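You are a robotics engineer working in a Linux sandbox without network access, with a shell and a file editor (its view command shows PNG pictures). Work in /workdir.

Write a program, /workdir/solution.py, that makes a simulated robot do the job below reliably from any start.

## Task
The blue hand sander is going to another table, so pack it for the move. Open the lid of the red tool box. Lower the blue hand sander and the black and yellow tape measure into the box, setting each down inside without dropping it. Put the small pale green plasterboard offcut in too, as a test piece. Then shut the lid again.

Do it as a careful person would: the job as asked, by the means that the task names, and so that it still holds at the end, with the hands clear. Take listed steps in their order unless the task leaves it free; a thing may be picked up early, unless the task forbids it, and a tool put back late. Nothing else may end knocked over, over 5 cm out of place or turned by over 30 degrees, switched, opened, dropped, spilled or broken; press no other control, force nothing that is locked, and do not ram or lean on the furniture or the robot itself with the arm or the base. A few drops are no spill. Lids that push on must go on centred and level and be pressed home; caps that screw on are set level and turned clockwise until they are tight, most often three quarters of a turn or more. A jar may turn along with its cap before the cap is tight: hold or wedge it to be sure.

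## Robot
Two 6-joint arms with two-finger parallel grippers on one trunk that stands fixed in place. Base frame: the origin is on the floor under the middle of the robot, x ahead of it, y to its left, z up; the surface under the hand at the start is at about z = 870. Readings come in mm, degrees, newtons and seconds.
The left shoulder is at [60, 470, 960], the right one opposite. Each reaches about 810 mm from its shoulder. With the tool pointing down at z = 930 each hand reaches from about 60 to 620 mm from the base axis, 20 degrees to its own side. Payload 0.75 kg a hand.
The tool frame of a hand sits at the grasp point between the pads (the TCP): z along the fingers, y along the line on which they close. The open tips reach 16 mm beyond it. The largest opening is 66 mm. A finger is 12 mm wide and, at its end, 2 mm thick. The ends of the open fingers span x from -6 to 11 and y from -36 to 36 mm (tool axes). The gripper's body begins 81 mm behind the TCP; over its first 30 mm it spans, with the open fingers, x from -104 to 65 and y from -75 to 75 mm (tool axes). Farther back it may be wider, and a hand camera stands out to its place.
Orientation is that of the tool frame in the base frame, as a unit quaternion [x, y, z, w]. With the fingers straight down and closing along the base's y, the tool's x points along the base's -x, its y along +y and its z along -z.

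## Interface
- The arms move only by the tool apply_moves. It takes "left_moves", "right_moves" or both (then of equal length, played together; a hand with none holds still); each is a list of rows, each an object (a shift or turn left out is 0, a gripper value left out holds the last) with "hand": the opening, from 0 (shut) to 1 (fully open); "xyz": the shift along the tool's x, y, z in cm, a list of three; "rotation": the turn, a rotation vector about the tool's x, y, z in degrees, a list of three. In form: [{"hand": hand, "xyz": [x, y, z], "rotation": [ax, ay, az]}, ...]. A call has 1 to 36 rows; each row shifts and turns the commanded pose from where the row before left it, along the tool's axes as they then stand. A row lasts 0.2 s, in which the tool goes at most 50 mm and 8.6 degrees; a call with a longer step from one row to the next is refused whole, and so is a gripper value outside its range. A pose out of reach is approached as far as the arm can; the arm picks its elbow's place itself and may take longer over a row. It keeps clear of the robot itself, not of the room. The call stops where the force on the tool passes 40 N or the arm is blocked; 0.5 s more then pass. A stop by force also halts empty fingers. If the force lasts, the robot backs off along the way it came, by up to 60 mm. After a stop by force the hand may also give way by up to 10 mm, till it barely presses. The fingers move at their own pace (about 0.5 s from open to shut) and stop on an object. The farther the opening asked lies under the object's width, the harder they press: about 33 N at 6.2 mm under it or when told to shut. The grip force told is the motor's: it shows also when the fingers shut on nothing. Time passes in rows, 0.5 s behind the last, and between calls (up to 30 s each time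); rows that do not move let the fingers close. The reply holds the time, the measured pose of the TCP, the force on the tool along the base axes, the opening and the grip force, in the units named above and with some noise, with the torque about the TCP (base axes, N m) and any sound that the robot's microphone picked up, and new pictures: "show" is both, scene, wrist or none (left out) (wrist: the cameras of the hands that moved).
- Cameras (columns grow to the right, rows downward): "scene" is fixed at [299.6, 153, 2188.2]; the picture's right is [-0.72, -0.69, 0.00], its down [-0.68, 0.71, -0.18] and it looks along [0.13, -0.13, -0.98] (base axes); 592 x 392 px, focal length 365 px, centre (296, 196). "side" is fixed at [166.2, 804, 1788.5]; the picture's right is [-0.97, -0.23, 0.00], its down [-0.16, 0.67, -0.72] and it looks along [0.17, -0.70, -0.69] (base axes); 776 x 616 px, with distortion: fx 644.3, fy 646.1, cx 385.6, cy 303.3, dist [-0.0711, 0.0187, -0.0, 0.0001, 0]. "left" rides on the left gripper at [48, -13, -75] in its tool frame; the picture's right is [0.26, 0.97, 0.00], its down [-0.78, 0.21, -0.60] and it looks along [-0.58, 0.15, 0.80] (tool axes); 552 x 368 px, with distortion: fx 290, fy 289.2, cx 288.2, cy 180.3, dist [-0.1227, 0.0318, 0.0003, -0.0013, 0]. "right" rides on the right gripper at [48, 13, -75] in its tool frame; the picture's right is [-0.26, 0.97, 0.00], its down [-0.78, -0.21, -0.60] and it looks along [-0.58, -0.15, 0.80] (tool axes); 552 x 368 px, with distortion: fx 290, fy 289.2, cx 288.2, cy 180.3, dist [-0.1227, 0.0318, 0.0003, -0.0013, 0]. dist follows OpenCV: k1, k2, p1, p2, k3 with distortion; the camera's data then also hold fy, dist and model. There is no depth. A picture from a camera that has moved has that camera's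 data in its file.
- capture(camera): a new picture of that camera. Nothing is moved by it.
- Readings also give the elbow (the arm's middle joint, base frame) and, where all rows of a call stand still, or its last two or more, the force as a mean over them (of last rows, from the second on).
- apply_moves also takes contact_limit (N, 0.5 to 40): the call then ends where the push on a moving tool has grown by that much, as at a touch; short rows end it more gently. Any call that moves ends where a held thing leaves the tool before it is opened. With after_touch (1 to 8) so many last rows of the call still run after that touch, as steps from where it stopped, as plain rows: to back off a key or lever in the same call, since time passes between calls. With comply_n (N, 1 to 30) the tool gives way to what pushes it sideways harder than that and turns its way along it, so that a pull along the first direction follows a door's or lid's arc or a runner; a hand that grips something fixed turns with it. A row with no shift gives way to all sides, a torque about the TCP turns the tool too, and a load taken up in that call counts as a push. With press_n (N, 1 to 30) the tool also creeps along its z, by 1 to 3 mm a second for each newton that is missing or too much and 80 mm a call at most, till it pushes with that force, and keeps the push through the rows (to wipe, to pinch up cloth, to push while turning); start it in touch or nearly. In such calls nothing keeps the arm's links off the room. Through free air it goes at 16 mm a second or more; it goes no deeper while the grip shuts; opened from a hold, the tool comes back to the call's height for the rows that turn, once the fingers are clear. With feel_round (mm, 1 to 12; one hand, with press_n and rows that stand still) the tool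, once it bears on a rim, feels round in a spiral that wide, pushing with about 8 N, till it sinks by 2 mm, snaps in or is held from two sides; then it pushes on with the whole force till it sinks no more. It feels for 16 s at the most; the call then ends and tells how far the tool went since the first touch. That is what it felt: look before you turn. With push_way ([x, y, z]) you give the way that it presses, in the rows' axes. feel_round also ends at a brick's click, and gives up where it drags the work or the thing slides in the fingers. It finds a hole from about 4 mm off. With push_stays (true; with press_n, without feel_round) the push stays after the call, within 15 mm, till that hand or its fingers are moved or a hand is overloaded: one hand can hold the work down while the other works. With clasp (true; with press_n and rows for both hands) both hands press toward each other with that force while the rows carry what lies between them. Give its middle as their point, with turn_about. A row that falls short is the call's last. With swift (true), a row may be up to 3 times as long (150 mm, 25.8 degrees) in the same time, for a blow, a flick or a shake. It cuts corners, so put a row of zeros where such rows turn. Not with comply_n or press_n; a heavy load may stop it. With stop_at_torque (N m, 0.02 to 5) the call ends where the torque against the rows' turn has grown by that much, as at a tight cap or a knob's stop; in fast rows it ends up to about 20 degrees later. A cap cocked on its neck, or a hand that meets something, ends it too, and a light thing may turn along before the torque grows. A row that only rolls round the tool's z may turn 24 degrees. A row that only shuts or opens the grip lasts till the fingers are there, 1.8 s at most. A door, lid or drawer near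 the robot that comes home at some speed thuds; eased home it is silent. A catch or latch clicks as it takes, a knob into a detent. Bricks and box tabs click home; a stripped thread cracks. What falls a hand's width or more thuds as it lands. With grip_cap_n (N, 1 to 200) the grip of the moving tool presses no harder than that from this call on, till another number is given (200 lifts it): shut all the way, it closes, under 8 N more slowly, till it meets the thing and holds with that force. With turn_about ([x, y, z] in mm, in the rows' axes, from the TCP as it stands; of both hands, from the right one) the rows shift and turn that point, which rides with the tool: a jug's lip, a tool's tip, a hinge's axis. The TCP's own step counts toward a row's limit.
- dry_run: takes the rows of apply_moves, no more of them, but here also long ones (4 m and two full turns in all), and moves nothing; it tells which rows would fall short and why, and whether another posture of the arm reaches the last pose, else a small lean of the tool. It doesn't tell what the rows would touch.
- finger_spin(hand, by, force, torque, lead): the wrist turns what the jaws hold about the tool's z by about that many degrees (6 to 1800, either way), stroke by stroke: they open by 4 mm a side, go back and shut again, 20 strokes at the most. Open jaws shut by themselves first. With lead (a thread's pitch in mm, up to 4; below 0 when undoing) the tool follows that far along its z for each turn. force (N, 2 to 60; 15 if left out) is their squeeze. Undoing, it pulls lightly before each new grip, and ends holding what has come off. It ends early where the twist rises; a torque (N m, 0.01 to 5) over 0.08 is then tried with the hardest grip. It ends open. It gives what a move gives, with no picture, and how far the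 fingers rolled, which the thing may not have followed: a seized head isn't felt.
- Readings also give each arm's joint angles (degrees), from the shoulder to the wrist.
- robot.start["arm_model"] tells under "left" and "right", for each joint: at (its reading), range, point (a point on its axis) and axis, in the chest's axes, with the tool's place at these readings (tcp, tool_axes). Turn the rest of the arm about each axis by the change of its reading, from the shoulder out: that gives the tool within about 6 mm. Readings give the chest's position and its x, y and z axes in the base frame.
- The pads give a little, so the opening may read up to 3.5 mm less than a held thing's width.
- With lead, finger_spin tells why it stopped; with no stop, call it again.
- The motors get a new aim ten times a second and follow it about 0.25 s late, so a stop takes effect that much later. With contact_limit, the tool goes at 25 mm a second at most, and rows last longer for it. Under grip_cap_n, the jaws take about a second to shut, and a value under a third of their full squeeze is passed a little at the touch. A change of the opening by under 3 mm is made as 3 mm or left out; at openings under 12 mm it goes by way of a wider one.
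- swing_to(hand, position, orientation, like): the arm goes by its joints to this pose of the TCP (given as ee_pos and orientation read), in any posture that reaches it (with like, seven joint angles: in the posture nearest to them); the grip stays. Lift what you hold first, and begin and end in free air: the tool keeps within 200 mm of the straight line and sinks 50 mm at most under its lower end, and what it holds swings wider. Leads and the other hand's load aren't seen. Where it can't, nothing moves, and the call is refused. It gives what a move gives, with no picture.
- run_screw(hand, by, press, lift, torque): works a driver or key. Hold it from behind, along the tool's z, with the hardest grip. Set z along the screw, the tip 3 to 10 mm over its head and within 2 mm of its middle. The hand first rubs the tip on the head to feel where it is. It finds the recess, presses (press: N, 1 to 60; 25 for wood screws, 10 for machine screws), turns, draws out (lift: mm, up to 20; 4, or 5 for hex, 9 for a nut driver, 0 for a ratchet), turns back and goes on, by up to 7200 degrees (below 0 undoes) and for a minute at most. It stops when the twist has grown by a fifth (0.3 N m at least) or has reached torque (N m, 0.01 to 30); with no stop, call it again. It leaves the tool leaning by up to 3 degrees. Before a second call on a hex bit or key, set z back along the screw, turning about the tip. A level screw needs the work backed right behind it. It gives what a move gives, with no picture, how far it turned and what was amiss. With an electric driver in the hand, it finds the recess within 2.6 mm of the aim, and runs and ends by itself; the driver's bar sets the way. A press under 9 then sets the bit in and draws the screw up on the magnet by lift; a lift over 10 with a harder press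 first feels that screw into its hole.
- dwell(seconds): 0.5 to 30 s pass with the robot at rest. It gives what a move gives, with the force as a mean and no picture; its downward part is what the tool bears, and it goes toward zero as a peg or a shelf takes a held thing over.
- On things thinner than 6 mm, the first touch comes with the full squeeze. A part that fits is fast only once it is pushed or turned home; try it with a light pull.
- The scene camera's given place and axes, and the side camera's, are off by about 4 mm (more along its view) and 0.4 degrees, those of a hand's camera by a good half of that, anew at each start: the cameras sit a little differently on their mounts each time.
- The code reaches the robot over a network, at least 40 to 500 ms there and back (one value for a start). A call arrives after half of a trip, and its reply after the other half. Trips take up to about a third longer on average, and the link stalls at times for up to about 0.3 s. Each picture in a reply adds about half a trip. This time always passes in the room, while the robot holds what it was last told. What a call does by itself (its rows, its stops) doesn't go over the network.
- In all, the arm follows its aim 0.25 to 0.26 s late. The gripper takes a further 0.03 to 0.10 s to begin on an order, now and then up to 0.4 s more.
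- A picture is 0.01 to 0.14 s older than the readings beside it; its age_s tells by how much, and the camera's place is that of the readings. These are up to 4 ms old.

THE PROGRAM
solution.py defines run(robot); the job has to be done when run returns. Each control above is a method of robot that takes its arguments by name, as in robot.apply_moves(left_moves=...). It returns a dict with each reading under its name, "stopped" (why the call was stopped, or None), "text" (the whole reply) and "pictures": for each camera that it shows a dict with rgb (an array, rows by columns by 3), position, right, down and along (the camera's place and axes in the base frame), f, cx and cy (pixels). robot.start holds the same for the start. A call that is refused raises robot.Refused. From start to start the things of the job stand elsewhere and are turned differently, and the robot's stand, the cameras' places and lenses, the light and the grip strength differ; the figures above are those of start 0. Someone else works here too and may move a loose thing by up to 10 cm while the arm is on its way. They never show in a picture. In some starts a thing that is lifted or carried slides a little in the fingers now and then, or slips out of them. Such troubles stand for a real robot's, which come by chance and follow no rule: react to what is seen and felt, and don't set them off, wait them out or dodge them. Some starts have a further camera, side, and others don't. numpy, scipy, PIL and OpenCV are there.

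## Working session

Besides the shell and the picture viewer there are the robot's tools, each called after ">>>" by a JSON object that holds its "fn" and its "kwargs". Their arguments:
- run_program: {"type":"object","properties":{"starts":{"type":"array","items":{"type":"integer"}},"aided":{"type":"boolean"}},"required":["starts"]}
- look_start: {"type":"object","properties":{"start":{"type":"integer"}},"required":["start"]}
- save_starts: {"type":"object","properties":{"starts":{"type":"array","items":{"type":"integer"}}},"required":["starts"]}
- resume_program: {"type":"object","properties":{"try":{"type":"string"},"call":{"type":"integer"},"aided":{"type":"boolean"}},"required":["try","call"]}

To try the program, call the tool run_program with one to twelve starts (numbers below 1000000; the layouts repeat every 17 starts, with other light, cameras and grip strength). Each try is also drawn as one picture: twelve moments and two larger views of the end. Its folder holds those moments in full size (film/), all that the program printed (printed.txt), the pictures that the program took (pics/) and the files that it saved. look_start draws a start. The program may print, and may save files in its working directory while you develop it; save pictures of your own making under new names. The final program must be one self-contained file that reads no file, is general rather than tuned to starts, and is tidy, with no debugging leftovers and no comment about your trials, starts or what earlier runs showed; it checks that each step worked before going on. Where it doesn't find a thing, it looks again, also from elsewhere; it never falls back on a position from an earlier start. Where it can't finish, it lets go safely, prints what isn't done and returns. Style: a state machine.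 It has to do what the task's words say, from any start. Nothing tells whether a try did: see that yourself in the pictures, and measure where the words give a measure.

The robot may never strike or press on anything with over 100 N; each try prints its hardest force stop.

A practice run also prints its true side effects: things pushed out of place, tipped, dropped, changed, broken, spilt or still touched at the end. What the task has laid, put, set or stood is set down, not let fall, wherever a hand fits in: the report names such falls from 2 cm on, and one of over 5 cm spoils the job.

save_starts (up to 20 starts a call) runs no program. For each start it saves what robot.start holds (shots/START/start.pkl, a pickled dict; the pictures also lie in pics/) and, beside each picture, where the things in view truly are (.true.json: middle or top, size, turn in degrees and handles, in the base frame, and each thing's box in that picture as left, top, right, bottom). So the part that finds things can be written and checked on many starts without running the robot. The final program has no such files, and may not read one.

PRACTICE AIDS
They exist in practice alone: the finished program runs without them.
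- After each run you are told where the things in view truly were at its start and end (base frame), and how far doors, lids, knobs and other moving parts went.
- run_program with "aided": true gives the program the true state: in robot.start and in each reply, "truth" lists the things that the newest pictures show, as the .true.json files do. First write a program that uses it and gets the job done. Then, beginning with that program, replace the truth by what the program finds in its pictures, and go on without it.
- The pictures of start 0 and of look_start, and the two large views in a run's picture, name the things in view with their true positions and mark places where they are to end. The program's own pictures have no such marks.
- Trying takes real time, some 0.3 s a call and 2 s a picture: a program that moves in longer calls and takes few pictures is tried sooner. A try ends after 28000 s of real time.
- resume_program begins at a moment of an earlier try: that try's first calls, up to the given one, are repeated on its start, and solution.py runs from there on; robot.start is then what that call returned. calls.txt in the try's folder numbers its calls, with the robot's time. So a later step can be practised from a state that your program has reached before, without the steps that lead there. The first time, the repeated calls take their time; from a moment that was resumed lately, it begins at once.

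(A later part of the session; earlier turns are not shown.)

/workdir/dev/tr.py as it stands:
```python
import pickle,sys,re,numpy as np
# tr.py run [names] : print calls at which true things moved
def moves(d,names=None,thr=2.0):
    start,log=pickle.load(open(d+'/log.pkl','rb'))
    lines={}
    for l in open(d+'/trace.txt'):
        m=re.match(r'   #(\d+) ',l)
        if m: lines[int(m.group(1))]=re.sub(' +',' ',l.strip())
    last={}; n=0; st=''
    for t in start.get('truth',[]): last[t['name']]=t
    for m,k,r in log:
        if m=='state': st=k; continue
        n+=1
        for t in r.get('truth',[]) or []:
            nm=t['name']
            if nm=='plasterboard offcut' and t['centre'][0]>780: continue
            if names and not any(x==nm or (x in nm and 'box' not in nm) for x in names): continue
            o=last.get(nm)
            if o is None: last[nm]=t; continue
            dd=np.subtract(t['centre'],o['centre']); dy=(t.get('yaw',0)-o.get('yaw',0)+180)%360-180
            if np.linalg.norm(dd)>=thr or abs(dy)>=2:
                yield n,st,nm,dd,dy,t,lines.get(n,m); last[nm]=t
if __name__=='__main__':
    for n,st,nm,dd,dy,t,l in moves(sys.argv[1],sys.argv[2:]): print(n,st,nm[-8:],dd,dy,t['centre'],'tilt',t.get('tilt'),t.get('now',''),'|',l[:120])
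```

```bash
cd /workdir/dev; python3 tr.py ../runs/034_start118 "hand sander" 2>&1 | cut -c1-175 | head -12; grep -E "sight|slid|load" ../runs/034_start118/trace.txt | sed -n 2,7p
```

```text
80 pick d sander [ 1. -3. 65.] 0.0 [504.0, 273.0, 976.0] tilt 1  | #80 t147 l pick n7 p[502. 263. 998.] e[ 0.5 -1.2 -6.4] r0.9 lag-23.5 g25.3 F[ 1 -1 -12]
82 carry d sander [ -71. -271.  101.] -104.0 [433.0, 2.0, 1077.0] tilt 16  | #82 t156 l travel<carry n36 p[ 439. 10. 1095.] e[-0.4 -2.2 -4.6] r0.6 lag-6.1 g25.3 F[-16 18 -11]
85 carry d sander [  1. -14.  -5.] 0.0 [434.0, -12.0, 1072.0] tilt 18  | #85 t158 l travel<carry n1 p[ 440. -4. 1090.] e[ 0.1 -1.7 -2. ] r0.4 lag-3.5 g25.3 F[-6 10 -2]
88 set_down d sander [ -3.   2. -23.] -1.0 [431.0, -10.0, 1049.0] tilt 14  | #88 t160 l set_down n3 p[ 438. -2. 1068.] e[-1.7 -0.1 -3.8] r1.4 lag-5.4 g25.3 F[-17 19 -12]
89 set_down d sander [  4.   2. -31.] 1.0 [435.0, -8.0, 1018.0] tilt 11  | #89 t161 l set_down n4 p[ 442. -1. 1038.] e[2.3 1. 5.8] r1.1 lag0.9 g25.3 F[ 3 -2 4]
90 set_down d sander [-3.  0. -7.] -1.0 [432.0, -8.0, 1011.0] tilt 10  | #90 t162 l settle<set_down n1 p[ 440. -1. 1031.] e[-0. 0.7 -1.3] r0.2 lag-1.1 g25.3 F[ 3 -4 5]
91 set_down d sander [ -2.   3. -61.] 0.0 [430.0, -5.0, 950.0] tilt 3  | #91 t164 l set_down n7 p[440. -0. 972.] e[-0.2 1.7 -0.6] r0.3 lag-2.0 g25.3 F[ 4 -4 4]
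92 set_down d sander [  0.   0. -29.] 0.0 [430.0, -5.0, 921.0] tilt 1  | #92 t166 l land<set_down n4 p[440. -1. 943.] e[ 0.6 1. -3.5] r0.7 lag-5.8 g25.3 F[-22 26 -9]
93 set_down d sander [ 2. -2.  0.] 0.0 [432.0, -7.0, 921.0] tilt 1  | #93 t167 l land<set_down n1 p[442. -3. 942.] e[ 2.2 -0.8 -0.9] r0.0 lag-6.2 g25.3 F[-4 3 -1]
96 set_down d sander [ 1. -1. -6.] 0.0 [433.0, -8.0, 915.0] tilt 0  | #96 t169 l land<set_down n1 p[443. -4. 937.] e[ 2.9 -2.2 2.5] r0.6 lag-7.7 g25.3 F[ 19 -21 12]
  #11 sight 0.8654920820069965 [ 725. -466.  874.] -61.2 q0.91 m95 x[ 0.2 -0.7 -0.2 -0.7  0.5 -0.9]
  #68 sight 5.283186411632018 [511. 267. 870.] 16.4 q0.89 m156 x[-2.8 -2.4 -0.4  0.4 -1.6 -0.2]
  #70 sight 0.7670119172438562 [510. 267. 870.] 16.3 q0.90 m150 x[ 0.9  0.4 -0.3  0.3 -1.4  0.7]
slid True q0.70 m53 x[-2.6 16.   4.2 -0.9 -2.8 -0.2]
  #86 load False q0.72 m45 x[-0.9  0.8 -1.1 -0.7 -2.7  0. ]
  #106 sight 3.085197236835537 [ 400. -475.  870.] -178.7 q0.81 m55 x[ 11.5 -17.2   0.4   0.8   0.3   0.8]
```

```bash
cd /workdir/dev && cat mc.py; cat moved2.py | head -30; python3 moved2.py '../runs/0[23]*' 2>&1 | tail -40 | cut -c1-150
```

```text
# mc.py MODE N [seeds] : offline rehearsal of Job.decide. MODE: lay (17 layouts + noise), mov (+ one thing moved), rnd (random layouts), rmov
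import os; os.environ['OMP_NUM_THREADS']='1'; os.environ['OPENBLAS_NUM_THREADS']='1'
from lib import *
import time,multiprocessing as mp,collections
START=load(0)
SCENE=View(START['pictures']['scene'],np.eye(4),FIXED_CAMERA_DOUBT); SCENE.hidden[:]=1
class R:
    start=START
    class Refused(Exception): pass
def gap(box,things,t,pose):
    room=Room(Box(box.pose,0),[(o.pose,lo,hi) for o in things if o is not t and o.pose is not None and not o.packed for lo,hi in o.blocks])
    if box.covers(position(pose)): return -1
    return room.distance(placed(t.corners(),pose)).min()
def setup(mode,seed):
    g=np.random.default_rng(seed); j=Job(R); j.scene=SCENE
    for a in j.arms: a.calibrated=True; a.shoulder=a.shoulder+g.normal(0,5,3)
    if mode in('lay','mov'):
        tr=truth(seed%17); b=truebox(tr); j.box=Box(shift([*g.normal(0,3,2),0])@turned(b,spin(Z,g.normal(0,.5))),0)
        for t in j.things:
            p=truepose(tr[t.name]); t.pose=on_table(position(p)[:2]+g.normal(0,3,2),heading(p[:3,0])+g.normal(0,3))
    else:
        j.box=Box(on_table((g.uniform(360,472),g.uniform(-120,48)),g.uniform(-20,20)),0)
        for t,(xs,ys) in zip(j.things,(((355,505),(205,425)),((290,555),(-497,-298)),((590,726),(-497,-280)))):
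            while True:
                t.pose=on_table((g.uniform(*xs),g.uniform(*ys)),g.uniform(0,360))
                if gap(j.box,j.things,t,t.pose)>22: break
    return g,j
def one(a):
    mode,seed,verbose=a
    g,j=setup(mode,seed); log=[]; ms=[]; t0=time.time()
    txt=f"box {position(j.box.pose)[:2].round()} {heading(j.box.pose[:3,0]):.0f} "+' '.join(f"{position(t.pose)[:2].round()} {heading(t.pose[:3,0]):.0f}" for t in j.things)
    victim=j.things[g.integers(3)] if 'mov' in mode else None; delay=g.integers(2) if victim and victim.flat else 0
    res='LOOP'
    for step in range(30):
        try: s=j.decide().__name__
        except Setback as e: log.append('setback'); continue
        if s=='finish': res='ok'; break
        if s=='give_up': res='GIVEUP'; break
        if s in('raise_lid','take_open_lid'):
            j.box=Box(shift([*g.normal(0,4,2),0])@turned(j.box.pose,spin(Z,g.normal(0,.7))) if not any(t.packed for t in j.things) else j.box.pose,105 if s=='raise_lid' else 0); log.append('open' if s=='raise_lid' else 'shut'); continue
        t,arm=j.thing,j.arm; k=t.name.split()[-1][0].replace('m','t')
        if t is victim and (delay==0 or j.into_box):
            victim=None
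            for _ in range(100):
                p=shift(spin(Z,g.uniform(0,360))[:3,0]*g.uniform(50,100))@turned(t.pose,spin(Z,g.uniform(-10,10)))
                if gap(j.box,j.things,t,p)>25 and position(p)[0]>290 and position(p)[0]<760: break
            t.pose=p; log.append(f'MOVED{k}{position(p)[:2].round().astype(int)}'); continue
        if t is victim: delay-=1
        tool=t.pose@j.grasp
        look=tool@LOOK if j.pull is None else look_pose(position(t.pose),tool)
        if free_way(arm.shoulder,j.room(arm),arm.home,look,66,None) is None: log.append('NOWAY1')
        if j.pull is not None:
            t.pose=shift(j.pull*(1-22/length(j.pull)))@turned(t.pose,spin(Z,g.uniform(-15,15))); log.append(f'drag{k}{length(j.pull):.0f}'); t.shifts+=1; continue
        room=j.room(arm,t); m1=room.margin(arm.shoulder,tool,t.opening)
        hold=j.grasp
        end=j.spot@hold; m2=room.margin(arm.shoulder,end,t.width+RELEASE_PLAY); ms+=[m1,m2]
        if free_way(arm.shoulder,room,raised(arm.shoulder,tool,(LIFT_HEIGHT,))[0],way_in(arm.shoulder,end)[0 if j.into_box else -3],t.width,placed(t.corners(),inverse(hold))) is None: log.append('NOWAY2')
        t.pose,t.packed=j.spot,j.into_box; t.shifts+=1
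        if not j.into_box: t.pose=shift([*g.normal(0,3,2),0])@t.pose
        if free_way(arm.shoulder,j.room(arm),way_out(arm.shoulder,end)[-1 if j.into_box else 2],arm.home,66,None) is None: log.append('NOWAY3')
        log.append(f"{'P' if j.into_box else 'stage'}{k}({m1:.0f},{m2:.0f}{',tip' if t.tipping(j.grasp) and abs(t.tipping(j.grasp))>1 else ''})")
    if res=='ok' and any('NOWAY' in l for l in log): res='noway'
    return seed,res,min(ms or [0]),log,txt,time.time()-t0
if __name__=='__main__':
    mode=sys.argv[1]; seeds=eval(sys.argv[2]); seeds=range(seeds) if isinstance(seeds,int) else seeds
    with mp.Pool(2) as P: Rs=P.map(one,[(mode,s,0) for s in seeds],1)
    for seed,res,m,log,txt,dt in Rs:
        if res!='ok' or len(Rs)<=20 or len(log)>8 or m<10 or 'tip' in ''.join(log): print(seed,res,txt,' '.join(log[:14]))
    print(collections.Counter(r[1] for r in Rs),'margins',np.percentile([r[2] for r in Rs],[0,5,25,50]).round(),'time',np.mean([r[5] for r in Rs]).round(1))
    print(collections.Counter(l[:6] if l.startswith('stage') else l[:4] for r in Rs if r[1]=='ok' for l in r[3] if l[0] not in 'PM'))
import pickle,sys,glob,numpy as np
from tr import moves
for d in sorted(glob.glob(sys.argv[1])):
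    try: ms=list(moves(d,['hand sander','tape measure','plasterboard offcut'],30))
    except Exception as e: continue
    for n,st,nm,dd,dy,t,l in ms:
        if st in('approach','pick','survey','decide','calibrate','raise_lid','prop_lid','swing_open','recover') and np.hypot(*dd[:2])>30 and abs(dd[2])<8 and t['centre'][2]<915 and np.hypot(*dd[:2])<115:
            c=np.array(t['centre']); sh=np.array([60,470*np.sign(c[1])])
            print(d[-14:],n,st,nm[-7:],c[:2]-dd[:2],'->',c[:2],round(np.hypot(*dd[:2])),'yaw',dy,'r',round(np.linalg.norm(c[:2]-dd[:2]-sh)),round(np.linalg.norm(c[:2]-sh)))
ns/020_start33 10 approach  offcut [ 719. -457.] -> [ 775. -429.] 63 yaw -1.0 r 659 716
ns/021_start48 8 approach  offcut [ 665. -495.] -> [ 643. -545.] 55 yaw -6.0 r 606 588
ns/021_start51 81 approach  sander [462. 330.] -> [396. 319.] 67 yaw -1.0 r 426 368
ns/027_start67 63 approach  sander [503. 276.] -> [444. 269.] 59 yaw -1.0 r 484 433
ns/027_start68 47 approach  sander [462. 330.] -> [514. 363.] 62 yaw 1.0 r 426 466
ns/027_start71 64 pick  sander [449. 328.] -> [374. 376.] 89 yaw -2.0 r 414 328
ns/028_start71 9 approach  offcut [ 672. -339.] -> [ 661. -382.] 44 yaw -9.0 r 626 607
ns/029_start75 116 pick  offcut [ 650. -468.] -> [ 675. -403.] 70 yaw 2.0 r 590 619
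ns/029_start77 159 recover  offcut [ 477. -438.] -> [ 447. -443.] 30 yaw 4.0 r 418 388
ns/029_start82 8 approach  offcut [ 665. -495.] -> [ 637. -511.] 32 yaw 0.0 r 606 578
ns/029_start82 10 approach  offcut [ 637. -511.] -> [ 605. -529.] 37 yaw 2.0 r 578 548
ns/029_start83 116 pick  offcut [ 592. -334.] -> [ 587. -382.] 48 yaw 7.0 r 549 534
ns/031_start90 143 approach  sander [417. 277.] -> [422. 325.] 48 yaw 0.0 r 406 390
ns/031_start92 47 approach  sander [359. 277.] -> [391. 226.] 60 yaw 2.0 r 356 411
s/032_start103 20 pick  offcut [ 643. -345.] -> [ 715. -380.] 80 yaw 20.0 r 596 661
s/033_start108 8 approach  offcut [ 639. -328.] -> [ 583. -332.] 56 yaw -1.0 r 596 541
s/033_start112 90 approach  sander [500. 284.] -> [444. 308.] 61 yaw -2.0 r 478 417
s/033_start113 49 approach  sander [454. 261.] -> [401. 326.] 84 yaw 0.0 r 446 370
```

```bash
cd /workdir/dev && sed -i 's/position(p)\[0\]<760/position(p)[0]<800/' mc.py && timeout 570 python3 mc.py mov 150 > /tmp/mc_mov.txt 2>&1; grep -v ' ok ' /tmp/mc_mov.txt | cut -c1-260
```

```text
(no output)
```

```bash
cd /workdir/dev && (nohup python3 mc.py mov 300 > /tmp/mc_mov.txt 2>&1 &) ; sleep 1; cat p9.py | head -40
```

```text
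from mc import *
sh=SHOULDERS['right']
def cradle(s):
    p=np.array(truth(s%17)['steel pipe']['centre'][:2])+(160,-1070)
    P=on_table(p,-68)
    return [(P,(0,0,0),(45,60,175)),(P,(0,0,0),(400,60,80))]
def drag(room,t,besides=(0,),tilts=range(20,53,4),turns=(0,),far=50,gap=33,back=8):
    middle=position(t.pose)
    way,tilt,turn,beside=grid(heading(sh-middle)+np.arange(-70,71,10),tilts,turns,besides).T
    along=shift(middle)@spin(Z,way); loc=(inverse(t.pose)@along)
    d=-loc[:,:2,0]; n=loc[:,:2,1]
    behind=np.max([((t.high[:2]-np.sign(d)*(beside+s)[:,None]*n)/(np.abs(d)+1e-9)).min(axis=1) for s in(-gap/2,gap/2)],axis=0)+back
    ok=np.abs(n)@t.high[:2]-10>np.abs(beside)-gap/2
    tools=along@shift(3*Z-behind[:,None]*X+beside[:,None]*Y)@spin(Y,180+tilt)@spin(Z,180)@shift(-13*Z)
    ok&=slack(sh,tools)>=0
    if not ok.any(): return -1000
    tools,along,turn=tools[ok],along[ok],turn[ok]
    p=(along@spin(Z,turn))[:,:3,0]*far; sl=[shift(p*s) for s in (0,.5,1)]
    path=[s@tools for s in sl]+[*raised(sh,tools,(40,)),look_pose(middle,tools)]
    m=np.minimum(room.margin(sh,np.stack(path),gap).min(axis=0),room.distance(placed(t.corners(),np.stack(sl[1:])@t.pose)).min(axis=(0,2)))
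    return m.max()
def grasp(room,t,offs=(0,),rolls=(0,),yaws=(0,)):
    G=np.concatenate([shift([o,0,3])@spin(Z,y)@grasps_at((0,0,0),13,rolls) for o in offs for y in yaws]); tools=t.pose@G
    way=np.stack([tools,tools@shift(-35*Z),tools@LOOK,*raised(sh,tools,(35,70))])
    return room.margin(sh,way,66).min(axis=0).max()
B=(-40,-20,0,20,40)
opts={'g':lambda r,t:grasp(r,t),'goff':lambda r,t:grasp(r,t,(-22,0,22)),'goffyaw':lambda r,t:grasp(r,t,(-22,0,22),(0,),(-15,0,15)),
 'd':lambda r,t:drag(r,t),'db':lambda r,t:drag(r,t,B),'db56':lambda r,t:drag(r,t,B,range(20,57,4)),'d56':lambda r,t:drag(r,t,(0,),range(20,57,4))}
def case(s):
    g,j=setup('lay',s); t=j.things[2]; room=Room(j.box,cradle(s))
    while True:
        p=shift(spin(Z,g.uniform(0,360))[:3,0]*g.uniform(55,100))@turned(t.pose,spin(Z,g.uniform(-10,10)))
        if gap(j.box,j.things,t,p)>20 and room.distance(placed(t.corners(),p)).min()>20: break
    t.pose=p
    return [*position(p)[:2],heading(p[:3,0]),length((position(p)-sh)[:2]),s%17]+[f(room,t) for f in opts.values()]
if __name__=='__main__':
    with mp.Pool(2) as P: A=np.array(P.map(case,range(1020)))
    np.save('/tmp/A.npy',A); M=dict(zip(opts,A[:,5:].T)); r=A[:,3]
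    for combo in (('g','d'),('g','db'),('g','d56'),('g','db56'),('goff','d'),('goff','db'),('goff','db56'),('goffyaw','db'),('goffyaw','db56')):
        m=np.max([M[k] for k in combo],axis=0); print(combo,'fail%',[round((m<x).mean()*100,1) for x in (5,-10)],'of r<700',[round((m[r<700]<x).mean()*100,1) for x in (5,-10)])
```

>>> {"fn": "run_program", "kwargs": {"starts": [128,129,130,131,132,133,134,135,136,137,138,139], "aided": true}}

```text
start 128: the program ran to its end; ended at 397 s after 233 calls; force stops 0; side effects: none; picture: runs/035_start128/film.png
truly, at the start (base frame, mm): fitter's tool box lid middle [370.0, -119.0, 1037.0], turned to -0.0 degrees (shut 0.0, open 105.0); hand sander middle [388.0, 211.0, 911.0], turned -172.0 degrees; fitter's tool box middle [371.0, -119.0, 931.0], turned -104.0 degrees; tape measure middle [326.0, -495.0, 903.0], turned -92.0 degrees; plasterboard offcut middle [598.0, -311.0, 880.0], turned 77.0 degrees; steel pipe middle [477.0, 472.0, 902.0], turned -90.0 degrees
truly, at the end (base frame, mm): fitter's tool box lid middle [376.0, -119.0, 1037.0], turned to -0.0 degrees (shut 0.0, open 105.0); hand sander middle [364.0, -26.0, 915.0], turned -105.0 degrees; fitter's tool box middle [377.0, -119.0, 931.0], turned -105.0 degrees; tape measure middle [412.0, -159.0, 907.0], turned 30.0 degrees; plasterboard offcut middle [335.0, -232.0, 880.0], turned 30.0 degrees; steel pipe middle [477.0, 472.0, 902.0], turned -90.0 degrees
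truly, parts that move: fitter's tool box lid turns from 0 (shut) to 105 (open) degrees: -0 at the start, -0 to 105 on the way, -0 at the end
[#233] the sander, the tape measure and the offcut are in the box, and its lid is shut
pick set_down raise_lid pick set_down pick set_down pick set_down take_open_lid finish t=396.4

start 129: the program ran to its end; ended at 392 s after 210 calls; force stops 0; side effects: none; picture: runs/035_start129/film.png
truly, at the start (base frame, mm): fitter's tool box lid middle [437.0, -44.0, 1037.0], turned to -0.0 degrees (shut 0.0, open 105.0); hand sander middle [500.0, 284.0, 911.0], turned -50.0 degrees; fitter's tool box middle [438.0, -44.0, 931.0], turned -102.0 degrees; tape measure middle [400.0, -341.0, 903.0], turned 55.0 degrees; plasterboard offcut middle [651.0, -441.0, 880.0], turned 75.0 degrees; steel pipe middle [577.0, 472.0, 902.0], turned -90.0 degrees
truly, at the end (base frame, mm): fitter's tool box lid middle [441.0, -45.0, 1037.0], turned to -0.0 degrees (shut 0.0, open 105.0); hand sander middle [426.0, 43.0, 915.0], turned -102.0 degrees; fitter's tool box middle [442.0, -45.0, 931.0], turned -102.0 degrees; tape measure middle [476.0, -76.0, 907.0], turned 31.0 degrees; plasterboard offcut middle [408.0, -152.0, 880.0], turned 48.0 degrees; steel pipe middle [577.0, 472.0, 902.0], turned -90.0 degrees
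truly, parts that move: fitter's tool box lid turns from 0 (shut) to 105 (open) degrees: -0 at the start, -0 to 105 on the way, -0 at the end
[#210] the sander, the tape measure and the offcut are in the box, and its lid is shut
drag raise_lid pick set_down pick set_down pick set_down take_open_lid finish t=391.1

start 130: the program ran to its end; ended at 341 s after 200 calls; force stops 0; side effects: none; picture: runs/035_start130/film.png
truly, at the start (base frame, mm): fitter's tool box lid middle [393.0, -76.0, 1037.0], turned to -0.0 degrees (shut 0.0, open 105.0); hand sander middle [454.0, 261.0, 911.0], turned -109.0 degrees; fitter's tool box middle [394.0, -76.0, 931.0], turned -91.0 degrees; tape measure middle [309.0, -413.0, 903.0], turned 26.0 degrees; plasterboard offcut middle [644.0, -341.0, 880.0], turned -130.0 degrees; steel pipe middle [477.0, 472.0, 902.0], turned -90.0 degrees
truly, at the end (base frame, mm): fitter's tool box lid middle [406.0, -64.0, 1037.0], turned to -0.0 degrees (shut 0.0, open 105.0); hand sander middle [377.0, 22.0, 915.0], turned -91.0 degrees; fitter's tool box middle [407.0, -64.0, 931.0], turned -91.0 degrees; plasterboard offcut middle [428.0, -188.0, 880.0], turned 104.0 degrees; steel pipe middle [477.0, 472.0, 902.0], turned -90.0 degrees
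truly, parts that move: fitter's tool box lid turns from 0 (shut) to 105 (open) degrees: -0 at the start, -0 to 105 on the way, -0 at the end
[#200] the sander, the tape measure and the offcut are in the box, and its lid is shut
raise_lid pick set_down pick set_down pick set_down take_open_lid finish t=340.7

start 131: the program ran to its end; ended at 487 s after 230 calls; force stops 0; side effects: none; picture: runs/035_start131/film.png
truly, at the start (base frame, mm): fitter's tool box lid middle [415.0, 44.0, 1037.0], turned to -0.0 degrees (shut 0.0, open 105.0); hand sander middle [475.0, 380.0, 911.0], turned -119.0 degrees; fitter's tool box middle [416.0, 44.0, 931.0], turned -84.0 degrees; tape measure middle [438.0, -367.0, 903.0], turned -114.0 degrees; plasterboard offcut middle [614.0, -282.0, 880.0], turned -144.0 degrees; steel pipe middle [527.0, 572.0, 902.0], turned -90.0 degrees
truly, at the end (base frame, mm): fitter's tool box lid middle [418.0, 45.0, 1037.0], turned to -0.0 degrees (shut 0.0, open 105.0); hand sander middle [376.0, 131.0, 915.0], turned 96.0 degrees; fitter's tool box middle [419.0, 45.0, 931.0], turned -84.0 degrees; tape measure middle [461.0, 18.0, 907.0], turned -114.0 degrees; plasterboard offcut middle [407.0, -73.0, 880.0], turned -129.0 degrees; steel pipe middle [527.0, 572.0, 902.0], turned -90.0 degrees
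truly, parts that move: fitter's tool box lid turns from 0 (shut) to 105 (open) degrees: -0 at the start, -0 to 105 on the way, -0 at the end
[#230] the sander, the tape measure and the offcut are in the box, and its lid is shut
pick set_down raise_lid pick set_down pick set_down pick set_down take_open_lid finish t=486.2

start 132: the program ran to its end; ended at 398 s after 237 calls; force stops 0; side effects: none; picture: runs/035_start132/film.png
truly, at the start (base frame, mm): fitter's tool box lid middle [361.0, -42.0, 1037.0], turned to -0.0 degrees (shut 0.0, open 105.0); hand sander middle [433.0, 289.0, 911.0], turned 38.0 degrees; fitter's tool box middle [362.0, -42.0, 931.0], turned -84.0 degrees; tape measure middle [552.0, -418.0, 903.0], turned -109.0 degrees; plasterboard offcut middle [724.0, -358.0, 880.0], turned 158.0 degrees; steel pipe middle [527.0, 472.0, 902.0], turned -90.0 degrees
truly, at the end (base frame, mm): fitter's tool box lid middle [372.0, -35.0, 1037.0], turned to -0.0 degrees (shut 0.0, open 105.0); hand sander middle [335.0, 51.0, 915.0], turned -82.0 degrees; fitter's tool box middle [373.0, -35.0, 931.0], turned -83.0 degrees; tape measure middle [420.0, -55.0, 907.0], turned -129.0 degrees; plasterboard offcut middle [377.0, -151.0, 880.0], turned 66.0 degrees; steel pipe middle [527.0, 472.0, 902.0], turned -90.0 degrees
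truly, parts that move: fitter's tool box lid turns from 0 (shut) to 105 (open) degrees: -0 at the start, -0 to 105 on the way, -0 at the end
[#237] the sander, the tape measure and the offcut are in the box, and its lid is shut
pick set_down raise_lid pick set_down pick set_down pick set_down take_open_lid finish t=397.6

start 133: the program ran to its end; ended at 380 s after 232 calls; force stops 0; side effects: none; picture: runs/035_start133/film.png
truly, at the start (base frame, mm): fitter's tool box lid middle [385.0, -16.0, 1037.0], turned to -0.0 degrees (shut 0.0, open 105.0); hand sander middle [480.0, 327.0, 911.0], turned -92.0 degrees; fitter's tool box middle [386.0, -16.0, 931.0], turned -97.0 degrees; tape measure middle [501.0, -391.0, 903.0], turned -118.0 degrees; plasterboard offcut middle [665.0, -495.0, 880.0], turned 116.0 degrees; steel pipe middle [527.0, 472.0, 902.0], turned -90.0 degrees
truly, at the end (base frame, mm): fitter's tool box lid middle [391.0, -17.0, 1037.0], turned to -0.0 degrees (shut 0.0, open 105.0); hand sander middle [371.0, 76.0, 915.0], turned -98.0 degrees; fitter's tool box middle [392.0, -17.0, 931.0], turned -98.0 degrees; tape measure middle [430.0, -47.0, 907.0], turned -144.0 degrees; plasterboard offcut middle [368.0, -128.0, 880.0], turned -128.0 degrees; steel pipe middle [527.0, 472.0, 902.0], turned -90.0 degrees
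truly, parts that move: fitter's tool box lid turns from 0 (shut) to 105 (open) degrees: -0 at the start, -0 to 105 on the way, -0 at the end
[#232] the sander, the tape measure and the offcut are in the box, and its lid is shut
pick set_down raise_lid pick set_down pick set_down pick set_down take_open_lid finish t=379.9

start 134: the program ran to its end; ended at 364 s after 224 calls; force stops 0; side effects: none; picture: runs/035_start134/film.png
truly, at the start (base frame, mm): fitter's tool box lid middle [379.0, 0.0, 1037.0], turned to -0.0 degrees (shut 0.0, open 105.0); hand sander middle [466.0, 328.0, 911.0], turned 75.0 degrees; fitter's tool box middle [380.0, 0.0, 931.0], turned -101.0 degrees; tape measure middle [357.0, -301.0, 903.0], turned -163.0 degrees; plasterboard offcut middle [592.0, -334.0, 880.0], turned -178.0 degrees; steel pipe middle [527.0, 522.0, 902.0], turned -90.0 degrees
truly, at the end (base frame, mm): fitter's tool box lid middle [387.0, 13.0, 1037.0], turned to -0.0 degrees (shut 0.0, open 105.0); hand sander middle [368.0, 107.0, 915.0], turned 83.0 degrees; fitter's tool box middle [388.0, 13.0, 931.0], turned -97.0 degrees; tape measure middle [420.0, -30.0, 907.0], turned -145.0 degrees; plasterboard offcut middle [358.0, -101.0, 880.0], turned -128.0 degrees; steel pipe middle [527.0, 522.0, 902.0], turned -90.0 degrees
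truly, parts that move: fitter's tool box lid turns from 0 (shut) to 105 (open) degrees: -0 at the start, -0 to 105 on the way, -0 at the end
[#224] the sander, the tape measure and the offcut are in the box, and its lid is shut
raise_lid pick set_down pick set_down pick set_down pick set_down take_open_lid finish t=364.1

start 135: the program ran to its end; ended at 356 s after 216 calls; force stops 0; side effects: none; picture: runs/035_start135/film.png
truly, at the start (base frame, mm): fitter's tool box lid middle [464.0, -73.0, 1037.0], turned to -0.0 degrees (shut 0.0, open 105.0); hand sander middle [503.0, 276.0, 911.0], turned 17.0 degrees; fitter's tool box middle [465.0, -73.0, 931.0], turned -88.0 degrees; tape measure middle [391.0, -465.0, 903.0], turned 0.0 degrees; plasterboard offcut middle [719.0, -457.0, 880.0], turned -62.0 degrees; steel pipe middle [577.0, 422.0, 902.0], turned -90.0 degrees
truly, at the end (base frame, mm): fitter's tool box lid middle [472.0, -75.0, 1037.0], turned to -0.0 degrees (shut 0.0, open 105.0); hand sander middle [430.0, 2.0, 915.0], turned -88.0 degrees; fitter's tool box middle [473.0, -74.0, 931.0], turned -88.0 degrees; tape measure middle [531.0, -102.0, 907.0], turned 46.0 degrees; plasterboard offcut middle [485.0, -191.0, 880.0], turned 47.0 degrees; steel pipe middle [577.0, 422.0, 902.0], turned -90.0 degrees
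truly, parts that move: fitter's tool box lid turns from 0 (shut) to 105 (open) degrees: -0 at the start, -0 to 105 on the way, -0 at the end
[#73] slid True q0.72 m74 x[-4.8  8.4  0.4 -1.9 -1.4 -0.7]
[#105] carry: the box has moved
[#158] carry: the box has moved
[#216] the sander, the tape measure and the offcut are in the box, and its lid is shut
drag raise_lid pick set_down pick recover set_down pick recover set_down take_open_lid finish t=355.8

start 136: the program ran to its end; ended at 408 s after 230 calls; force stops 0; side effects: none; picture: runs/035_start136/film.png
truly, at the start (base frame, mm): fitter's tool box lid middle [464.0, -23.0, 1037.0], turned to -0.0 degrees (shut 0.0, open 105.0); hand sander middle [462.0, 330.0, 911.0], turned -107.0 degrees; fitter's tool box middle [465.0, -23.0, 931.0], turned -109.0 degrees; tape measure middle [443.0, -432.0, 903.0], turned -113.0 degrees; plasterboard offcut middle [655.0, -442.0, 880.0], turned -29.0 degrees; steel pipe middle [577.0, 522.0, 902.0], turned -90.0 degrees
truly, at the end (base frame, mm): fitter's tool box lid middle [463.0, -20.0, 1037.0], turned to -0.0 degrees (shut 0.0, open 105.0); hand sander middle [456.0, 71.0, 915.0], turned -108.0 degrees; fitter's tool box middle [464.0, -21.0, 931.0], turned -107.0 degrees; tape measure middle [496.0, -58.0, 907.0], turned -154.0 degrees; plasterboard offcut middle [421.0, -126.0, 880.0], turned -139.0 degrees; steel pipe middle [577.0, 522.0, 902.0], turned -90.0 degrees
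truly, parts that move: fitter's tool box lid turns from 0 (shut) to 105 (open) degrees: -0 at the start, -0 to 105 on the way, -0 at the end
[#230] the sander, the tape measure and the offcut are in the box, and its lid is shut
pick set_down raise_lid pick set_down pick set_down pick set_down take_open_lid finish t=407.4

start 137: the program ran to its end; ended at 472 s after 284 calls; force stops 0; side effects: none; picture: runs/035_start137/film.png
truly, at the start (base frame, mm): fitter's tool box lid middle [448.0, 41.0, 1037.0], turned to -0.0 degrees (shut 0.0, open 105.0); hand sander middle [462.0, 420.0, 911.0], turned 142.0 degrees; fitter's tool box middle [449.0, 41.0, 931.0], turned -85.0 degrees; tape measure middle [538.0, -342.0, 903.0], turned 75.0 degrees; plasterboard offcut middle [643.0, -345.0, 880.0], turned -106.0 degrees; steel pipe middle [527.0, 572.0, 902.0], turned -90.0 degrees
truly, at the end (base frame, mm): fitter's tool box lid middle [457.0, 47.0, 1037.0], turned to -0.0 degrees (shut 0.0, open 105.0); hand sander middle [413.0, 128.0, 915.0], turned 98.0 degrees; fitter's tool box middle [458.0, 48.0, 931.0], turned -82.0 degrees; tape measure middle [498.0, 17.0, 907.0], turned 65.0 degrees; plasterboard offcut middle [456.0, -61.0, 880.0], turned 53.0 degrees; steel pipe middle [527.0, 572.0, 902.0], turned -90.0 degrees
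truly, parts that move: fitter's tool box lid turns from 0 (shut) to 105 (open) degrees: -0 at the start, -0 to 105 on the way, -0 at the end
[#199] pick: the plasterboard offcut is not where it was expected
[#284] the sander, the tape measure and the offcut are in the box, and its lid is shut
pick set_down raise_lid pick set_down pick set_down pick set_down pick recover pick set_down take_open_lid finish t=471.7

start 138: the program ran to its end; ended at 428 s after 203 calls; force stops 0; side effects: none; picture: runs/035_start138/film.png
truly, at the start (base frame, mm): fitter's tool box lid middle [418.0, -46.0, 1037.0], turned to -0.0 degrees (shut 0.0, open 105.0); hand sander middle [390.0, 271.0, 911.0], turned 173.0 degrees; fitter's tool box middle [419.0, -46.0, 931.0], turned -91.0 degrees; tape measure middle [502.0, -336.0, 903.0], turned 57.0 degrees; plasterboard offcut middle [617.0, -373.0, 880.0], turned 143.0 degrees; steel pipe middle [527.0, 522.0, 902.0], turned -90.0 degrees
truly, at the end (base frame, mm): fitter's tool box lid middle [418.0, -48.0, 1037.0], turned to -0.0 degrees (shut 0.0, open 105.0); hand sander middle [390.0, 40.0, 915.0], turned 88.0 degrees; fitter's tool box middle [419.0, -48.0, 931.0], turned -92.0 degrees; tape measure middle [457.0, -78.0, 907.0], turned 42.0 degrees; plasterboard offcut middle [401.0, -157.0, 880.0], turned 73.0 degrees; steel pipe middle [527.0, 522.0, 902.0], turned -90.0 degrees
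truly, parts that move: fitter's tool box lid turns from 0 (shut) to 105 (open) degrees: -0 at the start, -0 to 105 on the way, -0 at the end
[#48] approach: the hand sander is not where it was expected
[#203] the sander, the tape measure and the offcut are in the box, and its lid is shut
raise_lid recover pick set_down pick set_down pick set_down take_open_lid finish t=427.1

start 139: the program ran to its end; ended at 378 s after 219 calls; force stops 0; side effects: none; picture: runs/035_start139/film.png
truly, at the start (base frame, mm): fitter's tool box lid middle [419.0, 10.0, 1037.0], turned to -0.0 degrees (shut 0.0, open 105.0); hand sander middle [449.0, 328.0, 911.0], turned -174.0 degrees; fitter's tool box middle [420.0, 10.0, 931.0], turned -82.0 degrees; tape measure middle [335.0, -369.0, 903.0], turned -72.0 degrees; plasterboard offcut middle [672.0, -339.0, 880.0], turned -68.0 degrees; steel pipe middle [527.0, 522.0, 902.0], turned -90.0 degrees
truly, at the end (base frame, mm): fitter's tool box lid middle [427.0, 11.0, 1037.0], turned to -0.0 degrees (shut 0.0, open 105.0); hand sander middle [386.0, 97.0, 915.0], turned 99.0 degrees; fitter's tool box middle [428.0, 11.0, 931.0], turned -82.0 degrees; tape measure middle [473.0, -19.0, 907.0], turned -127.0 degrees; plasterboard offcut middle [429.0, -111.0, 880.0], turned 52.0 degrees; steel pipe middle [527.0, 522.0, 902.0], turned -90.0 degrees
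truly, parts that move: fitter's tool box lid turns from 0 (shut) to 105 (open) degrees: -0 at the start, -0 to 105 on the way, -0 at the end
[#219] the sander, the tape measure and the offcut are in the box, and its lid is shut
drag raise_lid pick set_down pick set_down pick set_down take_open_lid finish t=377.3
```

```bash
cd /workdir && python3 dev/audit.py 'runs/035*'; cat /tmp/mc_mov.txt | grep -v ' ok ' | cut -c1-260
```

```text
035_start133 #26 carry offcut tilt 34
035_start135 #173 set_down offcut fell 19
12 runs; box shift [ 7. 15. 18.]
```

```bash
cd /workdir/dev; grep -E " box " ../runs/035_start135/trace.txt | grep -v '^ *move' | cut -c1-130 | sed -n 4,24p; grep -E '^   #1(6[4-9]|7[0-4]) ' ../runs/035_start135/trace.txt | cut -c1-120; python3 tr.py ../runs/035_start135 "fitter's tool box" "plasterboard offcut" 2>&1 | awk '$1>60 && $1<176' | cut -c1-90; cd ../runs/035_start135; ls fit1[0-6]*
```

```text
  #49 box True [455. -68. 870.] 2.4 25.4 q0.88 m140 x[-1.4  0.2 -0.2  0.   0.  -0.1  4.6]
  #60 box True [456. -70. 870.] 1.8 105 q0.68 m138 x[-1.3 -0.5 -0.4  0.  -0.  -0.  -0. ]
  #71 box True [456. -70. 870.] 1.9 105 q0.68 m138 x[-1.4 -0.5 -0.4  0.  -0.  -0.  -0. ]
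  #74 box True [456. -68. 870.] 1.8 105 q0.67 m124 x[-1.5 -0.2 -0.3  0.  -0.  -0.  -0. ]
  #77 box True [456. -68. 870.] 1.8 105 q0.67 m124 x[-1.4 -0.2 -0.3  0.  -0.1 -0.  -0. ]
  #91 box True [456. -69. 870.] 1.8 105 q0.68 m138 x[-1.3 -0.3 -0.4  0.  -0.  -0.1 -0. ]
  #101 box True [456. -70. 870.] 1.8 105 q0.68 m138 x[-1.2 -0.4 -0.4  0.  -0.  -0.  -0. ]
  #105 box True [479. -71. 870.] 1.8 95.9 q0.71 m97 x[24.3  8.3 -0.1  0.  -0.  -0.4 -9.1]
carry: the box has moved
  #109 box True [480. -70. 870.] 1.8 95.6 q0.72 m96 x[ 0.5  0.2 -0.   0.   0.  -0.  -0.3]
  #112 box True [480. -70. 870.] 1.8 95.6 q0.71 m96 x[-0.  0. -0.  0.  0. -0.  0.]
  #128 box True [459. -71. 870.] 2.1 105 q0.69 m140 x[-1.3 -0.2 -0.4  0.  -0.   0.  -0. ]
  #154 box True [459. -71. 870.] 2.1 105 q0.68 m139 x[-1.1 -0.3 -0.4  0.  -0.  -0.  -0. ]
  #158 box True [482. -72. 870.] 2.1 95.9 q0.66 m97 x[24.3  9.3 -0.1  0.  -0.  -0.4 -9.1]
carry: the box has moved
  #162 box True [482. -71. 870.] 2.1 95.9 q0.66 m98 x[24.6  9.  -0.1  0.  -0.  -0.2 -9.1]
  #165 box True [482. -71. 870.] 2.0 95.6 q0.66 m96 x[ 0.5  0.  -0.   0.  -0.  -0.  -0.3]
  #177 box True [459. -71. 870.] 2.1 105 q0.69 m139 x[-1.3 -0.2 -0.4  0.  -0.  -0.  -0. ]
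  #180 box True [459. -69. 870.] 2.1 105 q0.66 m110 x[-1.3 -0.1 -0.2  0.  -0.   0.1 -0. ]
  #216 box True [464. -69. 870.] 2.4 0 q0.93 m167 x[ 4.   0.1 -0.3  0.   0.   0.2  1.7]
   #166 t260 r set_down n3 p[ 472. -188. 1033.] e[ 0.1 -2.   2.2] r0.3 lag2.2 g48.8 F[3 3 6]
   #167 t261 r set_down n4 p[ 474. -186.  991.] e[ 1.7 -0.2  0.3] r0.3 lag-14.9 g48.8 F[25 17  8]
   #168 t263 r set_down n6 p[ 473. -187.  931.] e[ 0.5 -1.  -0.2] r0.5 lag3.0 g48.8 F[5 4 7]
   #169 t264 r land<set_down n4 p[ 473. -186.  905.] e[0.8 0.1 0.1] r0.2 lag6.6 g48.8 F[ 9  5 12]
   #170 t265 r land<set_down n1 p[ 474. -185.  904.] e[1.4 0.6 2.2] r0.6 lag8.6 g48.8 F[-2 -2 11]
   #171 t266 r land<set_down n1 p[ 474. -185.  904.] e[1.4 0.5 5.3] r0.6 lag11.7 g48.8 F[-1 -2 13]
   #172 t267 r relax<land n1 p[ 474. -185.  904.] e[ 0.4  0.4 -0.4] r0.3 lag6.1 g48.8 F[ 9  6 13]
   #173 t269 r grip<set_down n2 p[ 474. -185.  904.] e[0.4 0.8 0. ] r0.4 lag6.5 g66.0 F[-5 -2 -1]
   #174 t272 r set_down n14 p[ 474. -184. 1044.] e[-0.6 -0.4 -1.7] r0.4 lag-23.5 g66.0 F[-2 -1 -9]
124 set_down tool box [ 3. -2.  0.] 0.0 [470.0, -76.0, 931.0] tilt 0  | #124 t206 r grip<s
153 pick d offcut [ 0.  0. 73.] 1.0 [593.0, -483.0, 951.0] tilt 3  | #153 t242 r pick n7 p
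155 carry d offcut [-145.  256.   98.] 109.0 [448.0, -227.0, 1049.0] tilt 4  | #155 t251 r
156 carry d offcut [ 9. 33. -5.] -1.0 [457.0, -194.0, 1044.0] tilt 3  | #156 t252 r travel
161 recover d offcut [ 3.  4. 36.] 1.0 [460.0, -190.0, 1080.0] tilt 10  | #161 t256 r back
163 carry d offcut [ 22.  -3. -34.] 0.0 [482.0, -193.0, 1046.0] tilt 9  | #163 t258 r trav
166 set_down d offcut [ -1.  -3. -18.] 0.0 [481.0, -196.0, 1028.0] tilt 6  | #166 t260 r s
167 set_down d offcut [  1.   2. -42.] 0.0 [482.0, -194.0, 986.0] tilt 3  | #167 t261 r se
168 set_down d offcut [ -1.  -1. -61.] -1.0 [481.0, -195.0, 925.0] tilt 3  | #168 t263 r s
169 set_down d offcut [  0.   1. -25.] 0.0 [481.0, -194.0, 900.0] tilt 3  | #169 t264 r la
173 set_down d offcut [  1.   2. -20.] 0.0 [482.0, -192.0, 880.0] tilt 0  | #173 t269 r gr
fit101.png
fit104.png
fit105.png
fit109.png
fit111.png
fit112.png
fit128.png
fit130.png
fit134.png
fit154.png
fit157.png
fit158.png
fit162.png
fit164.png
fit165.png
```

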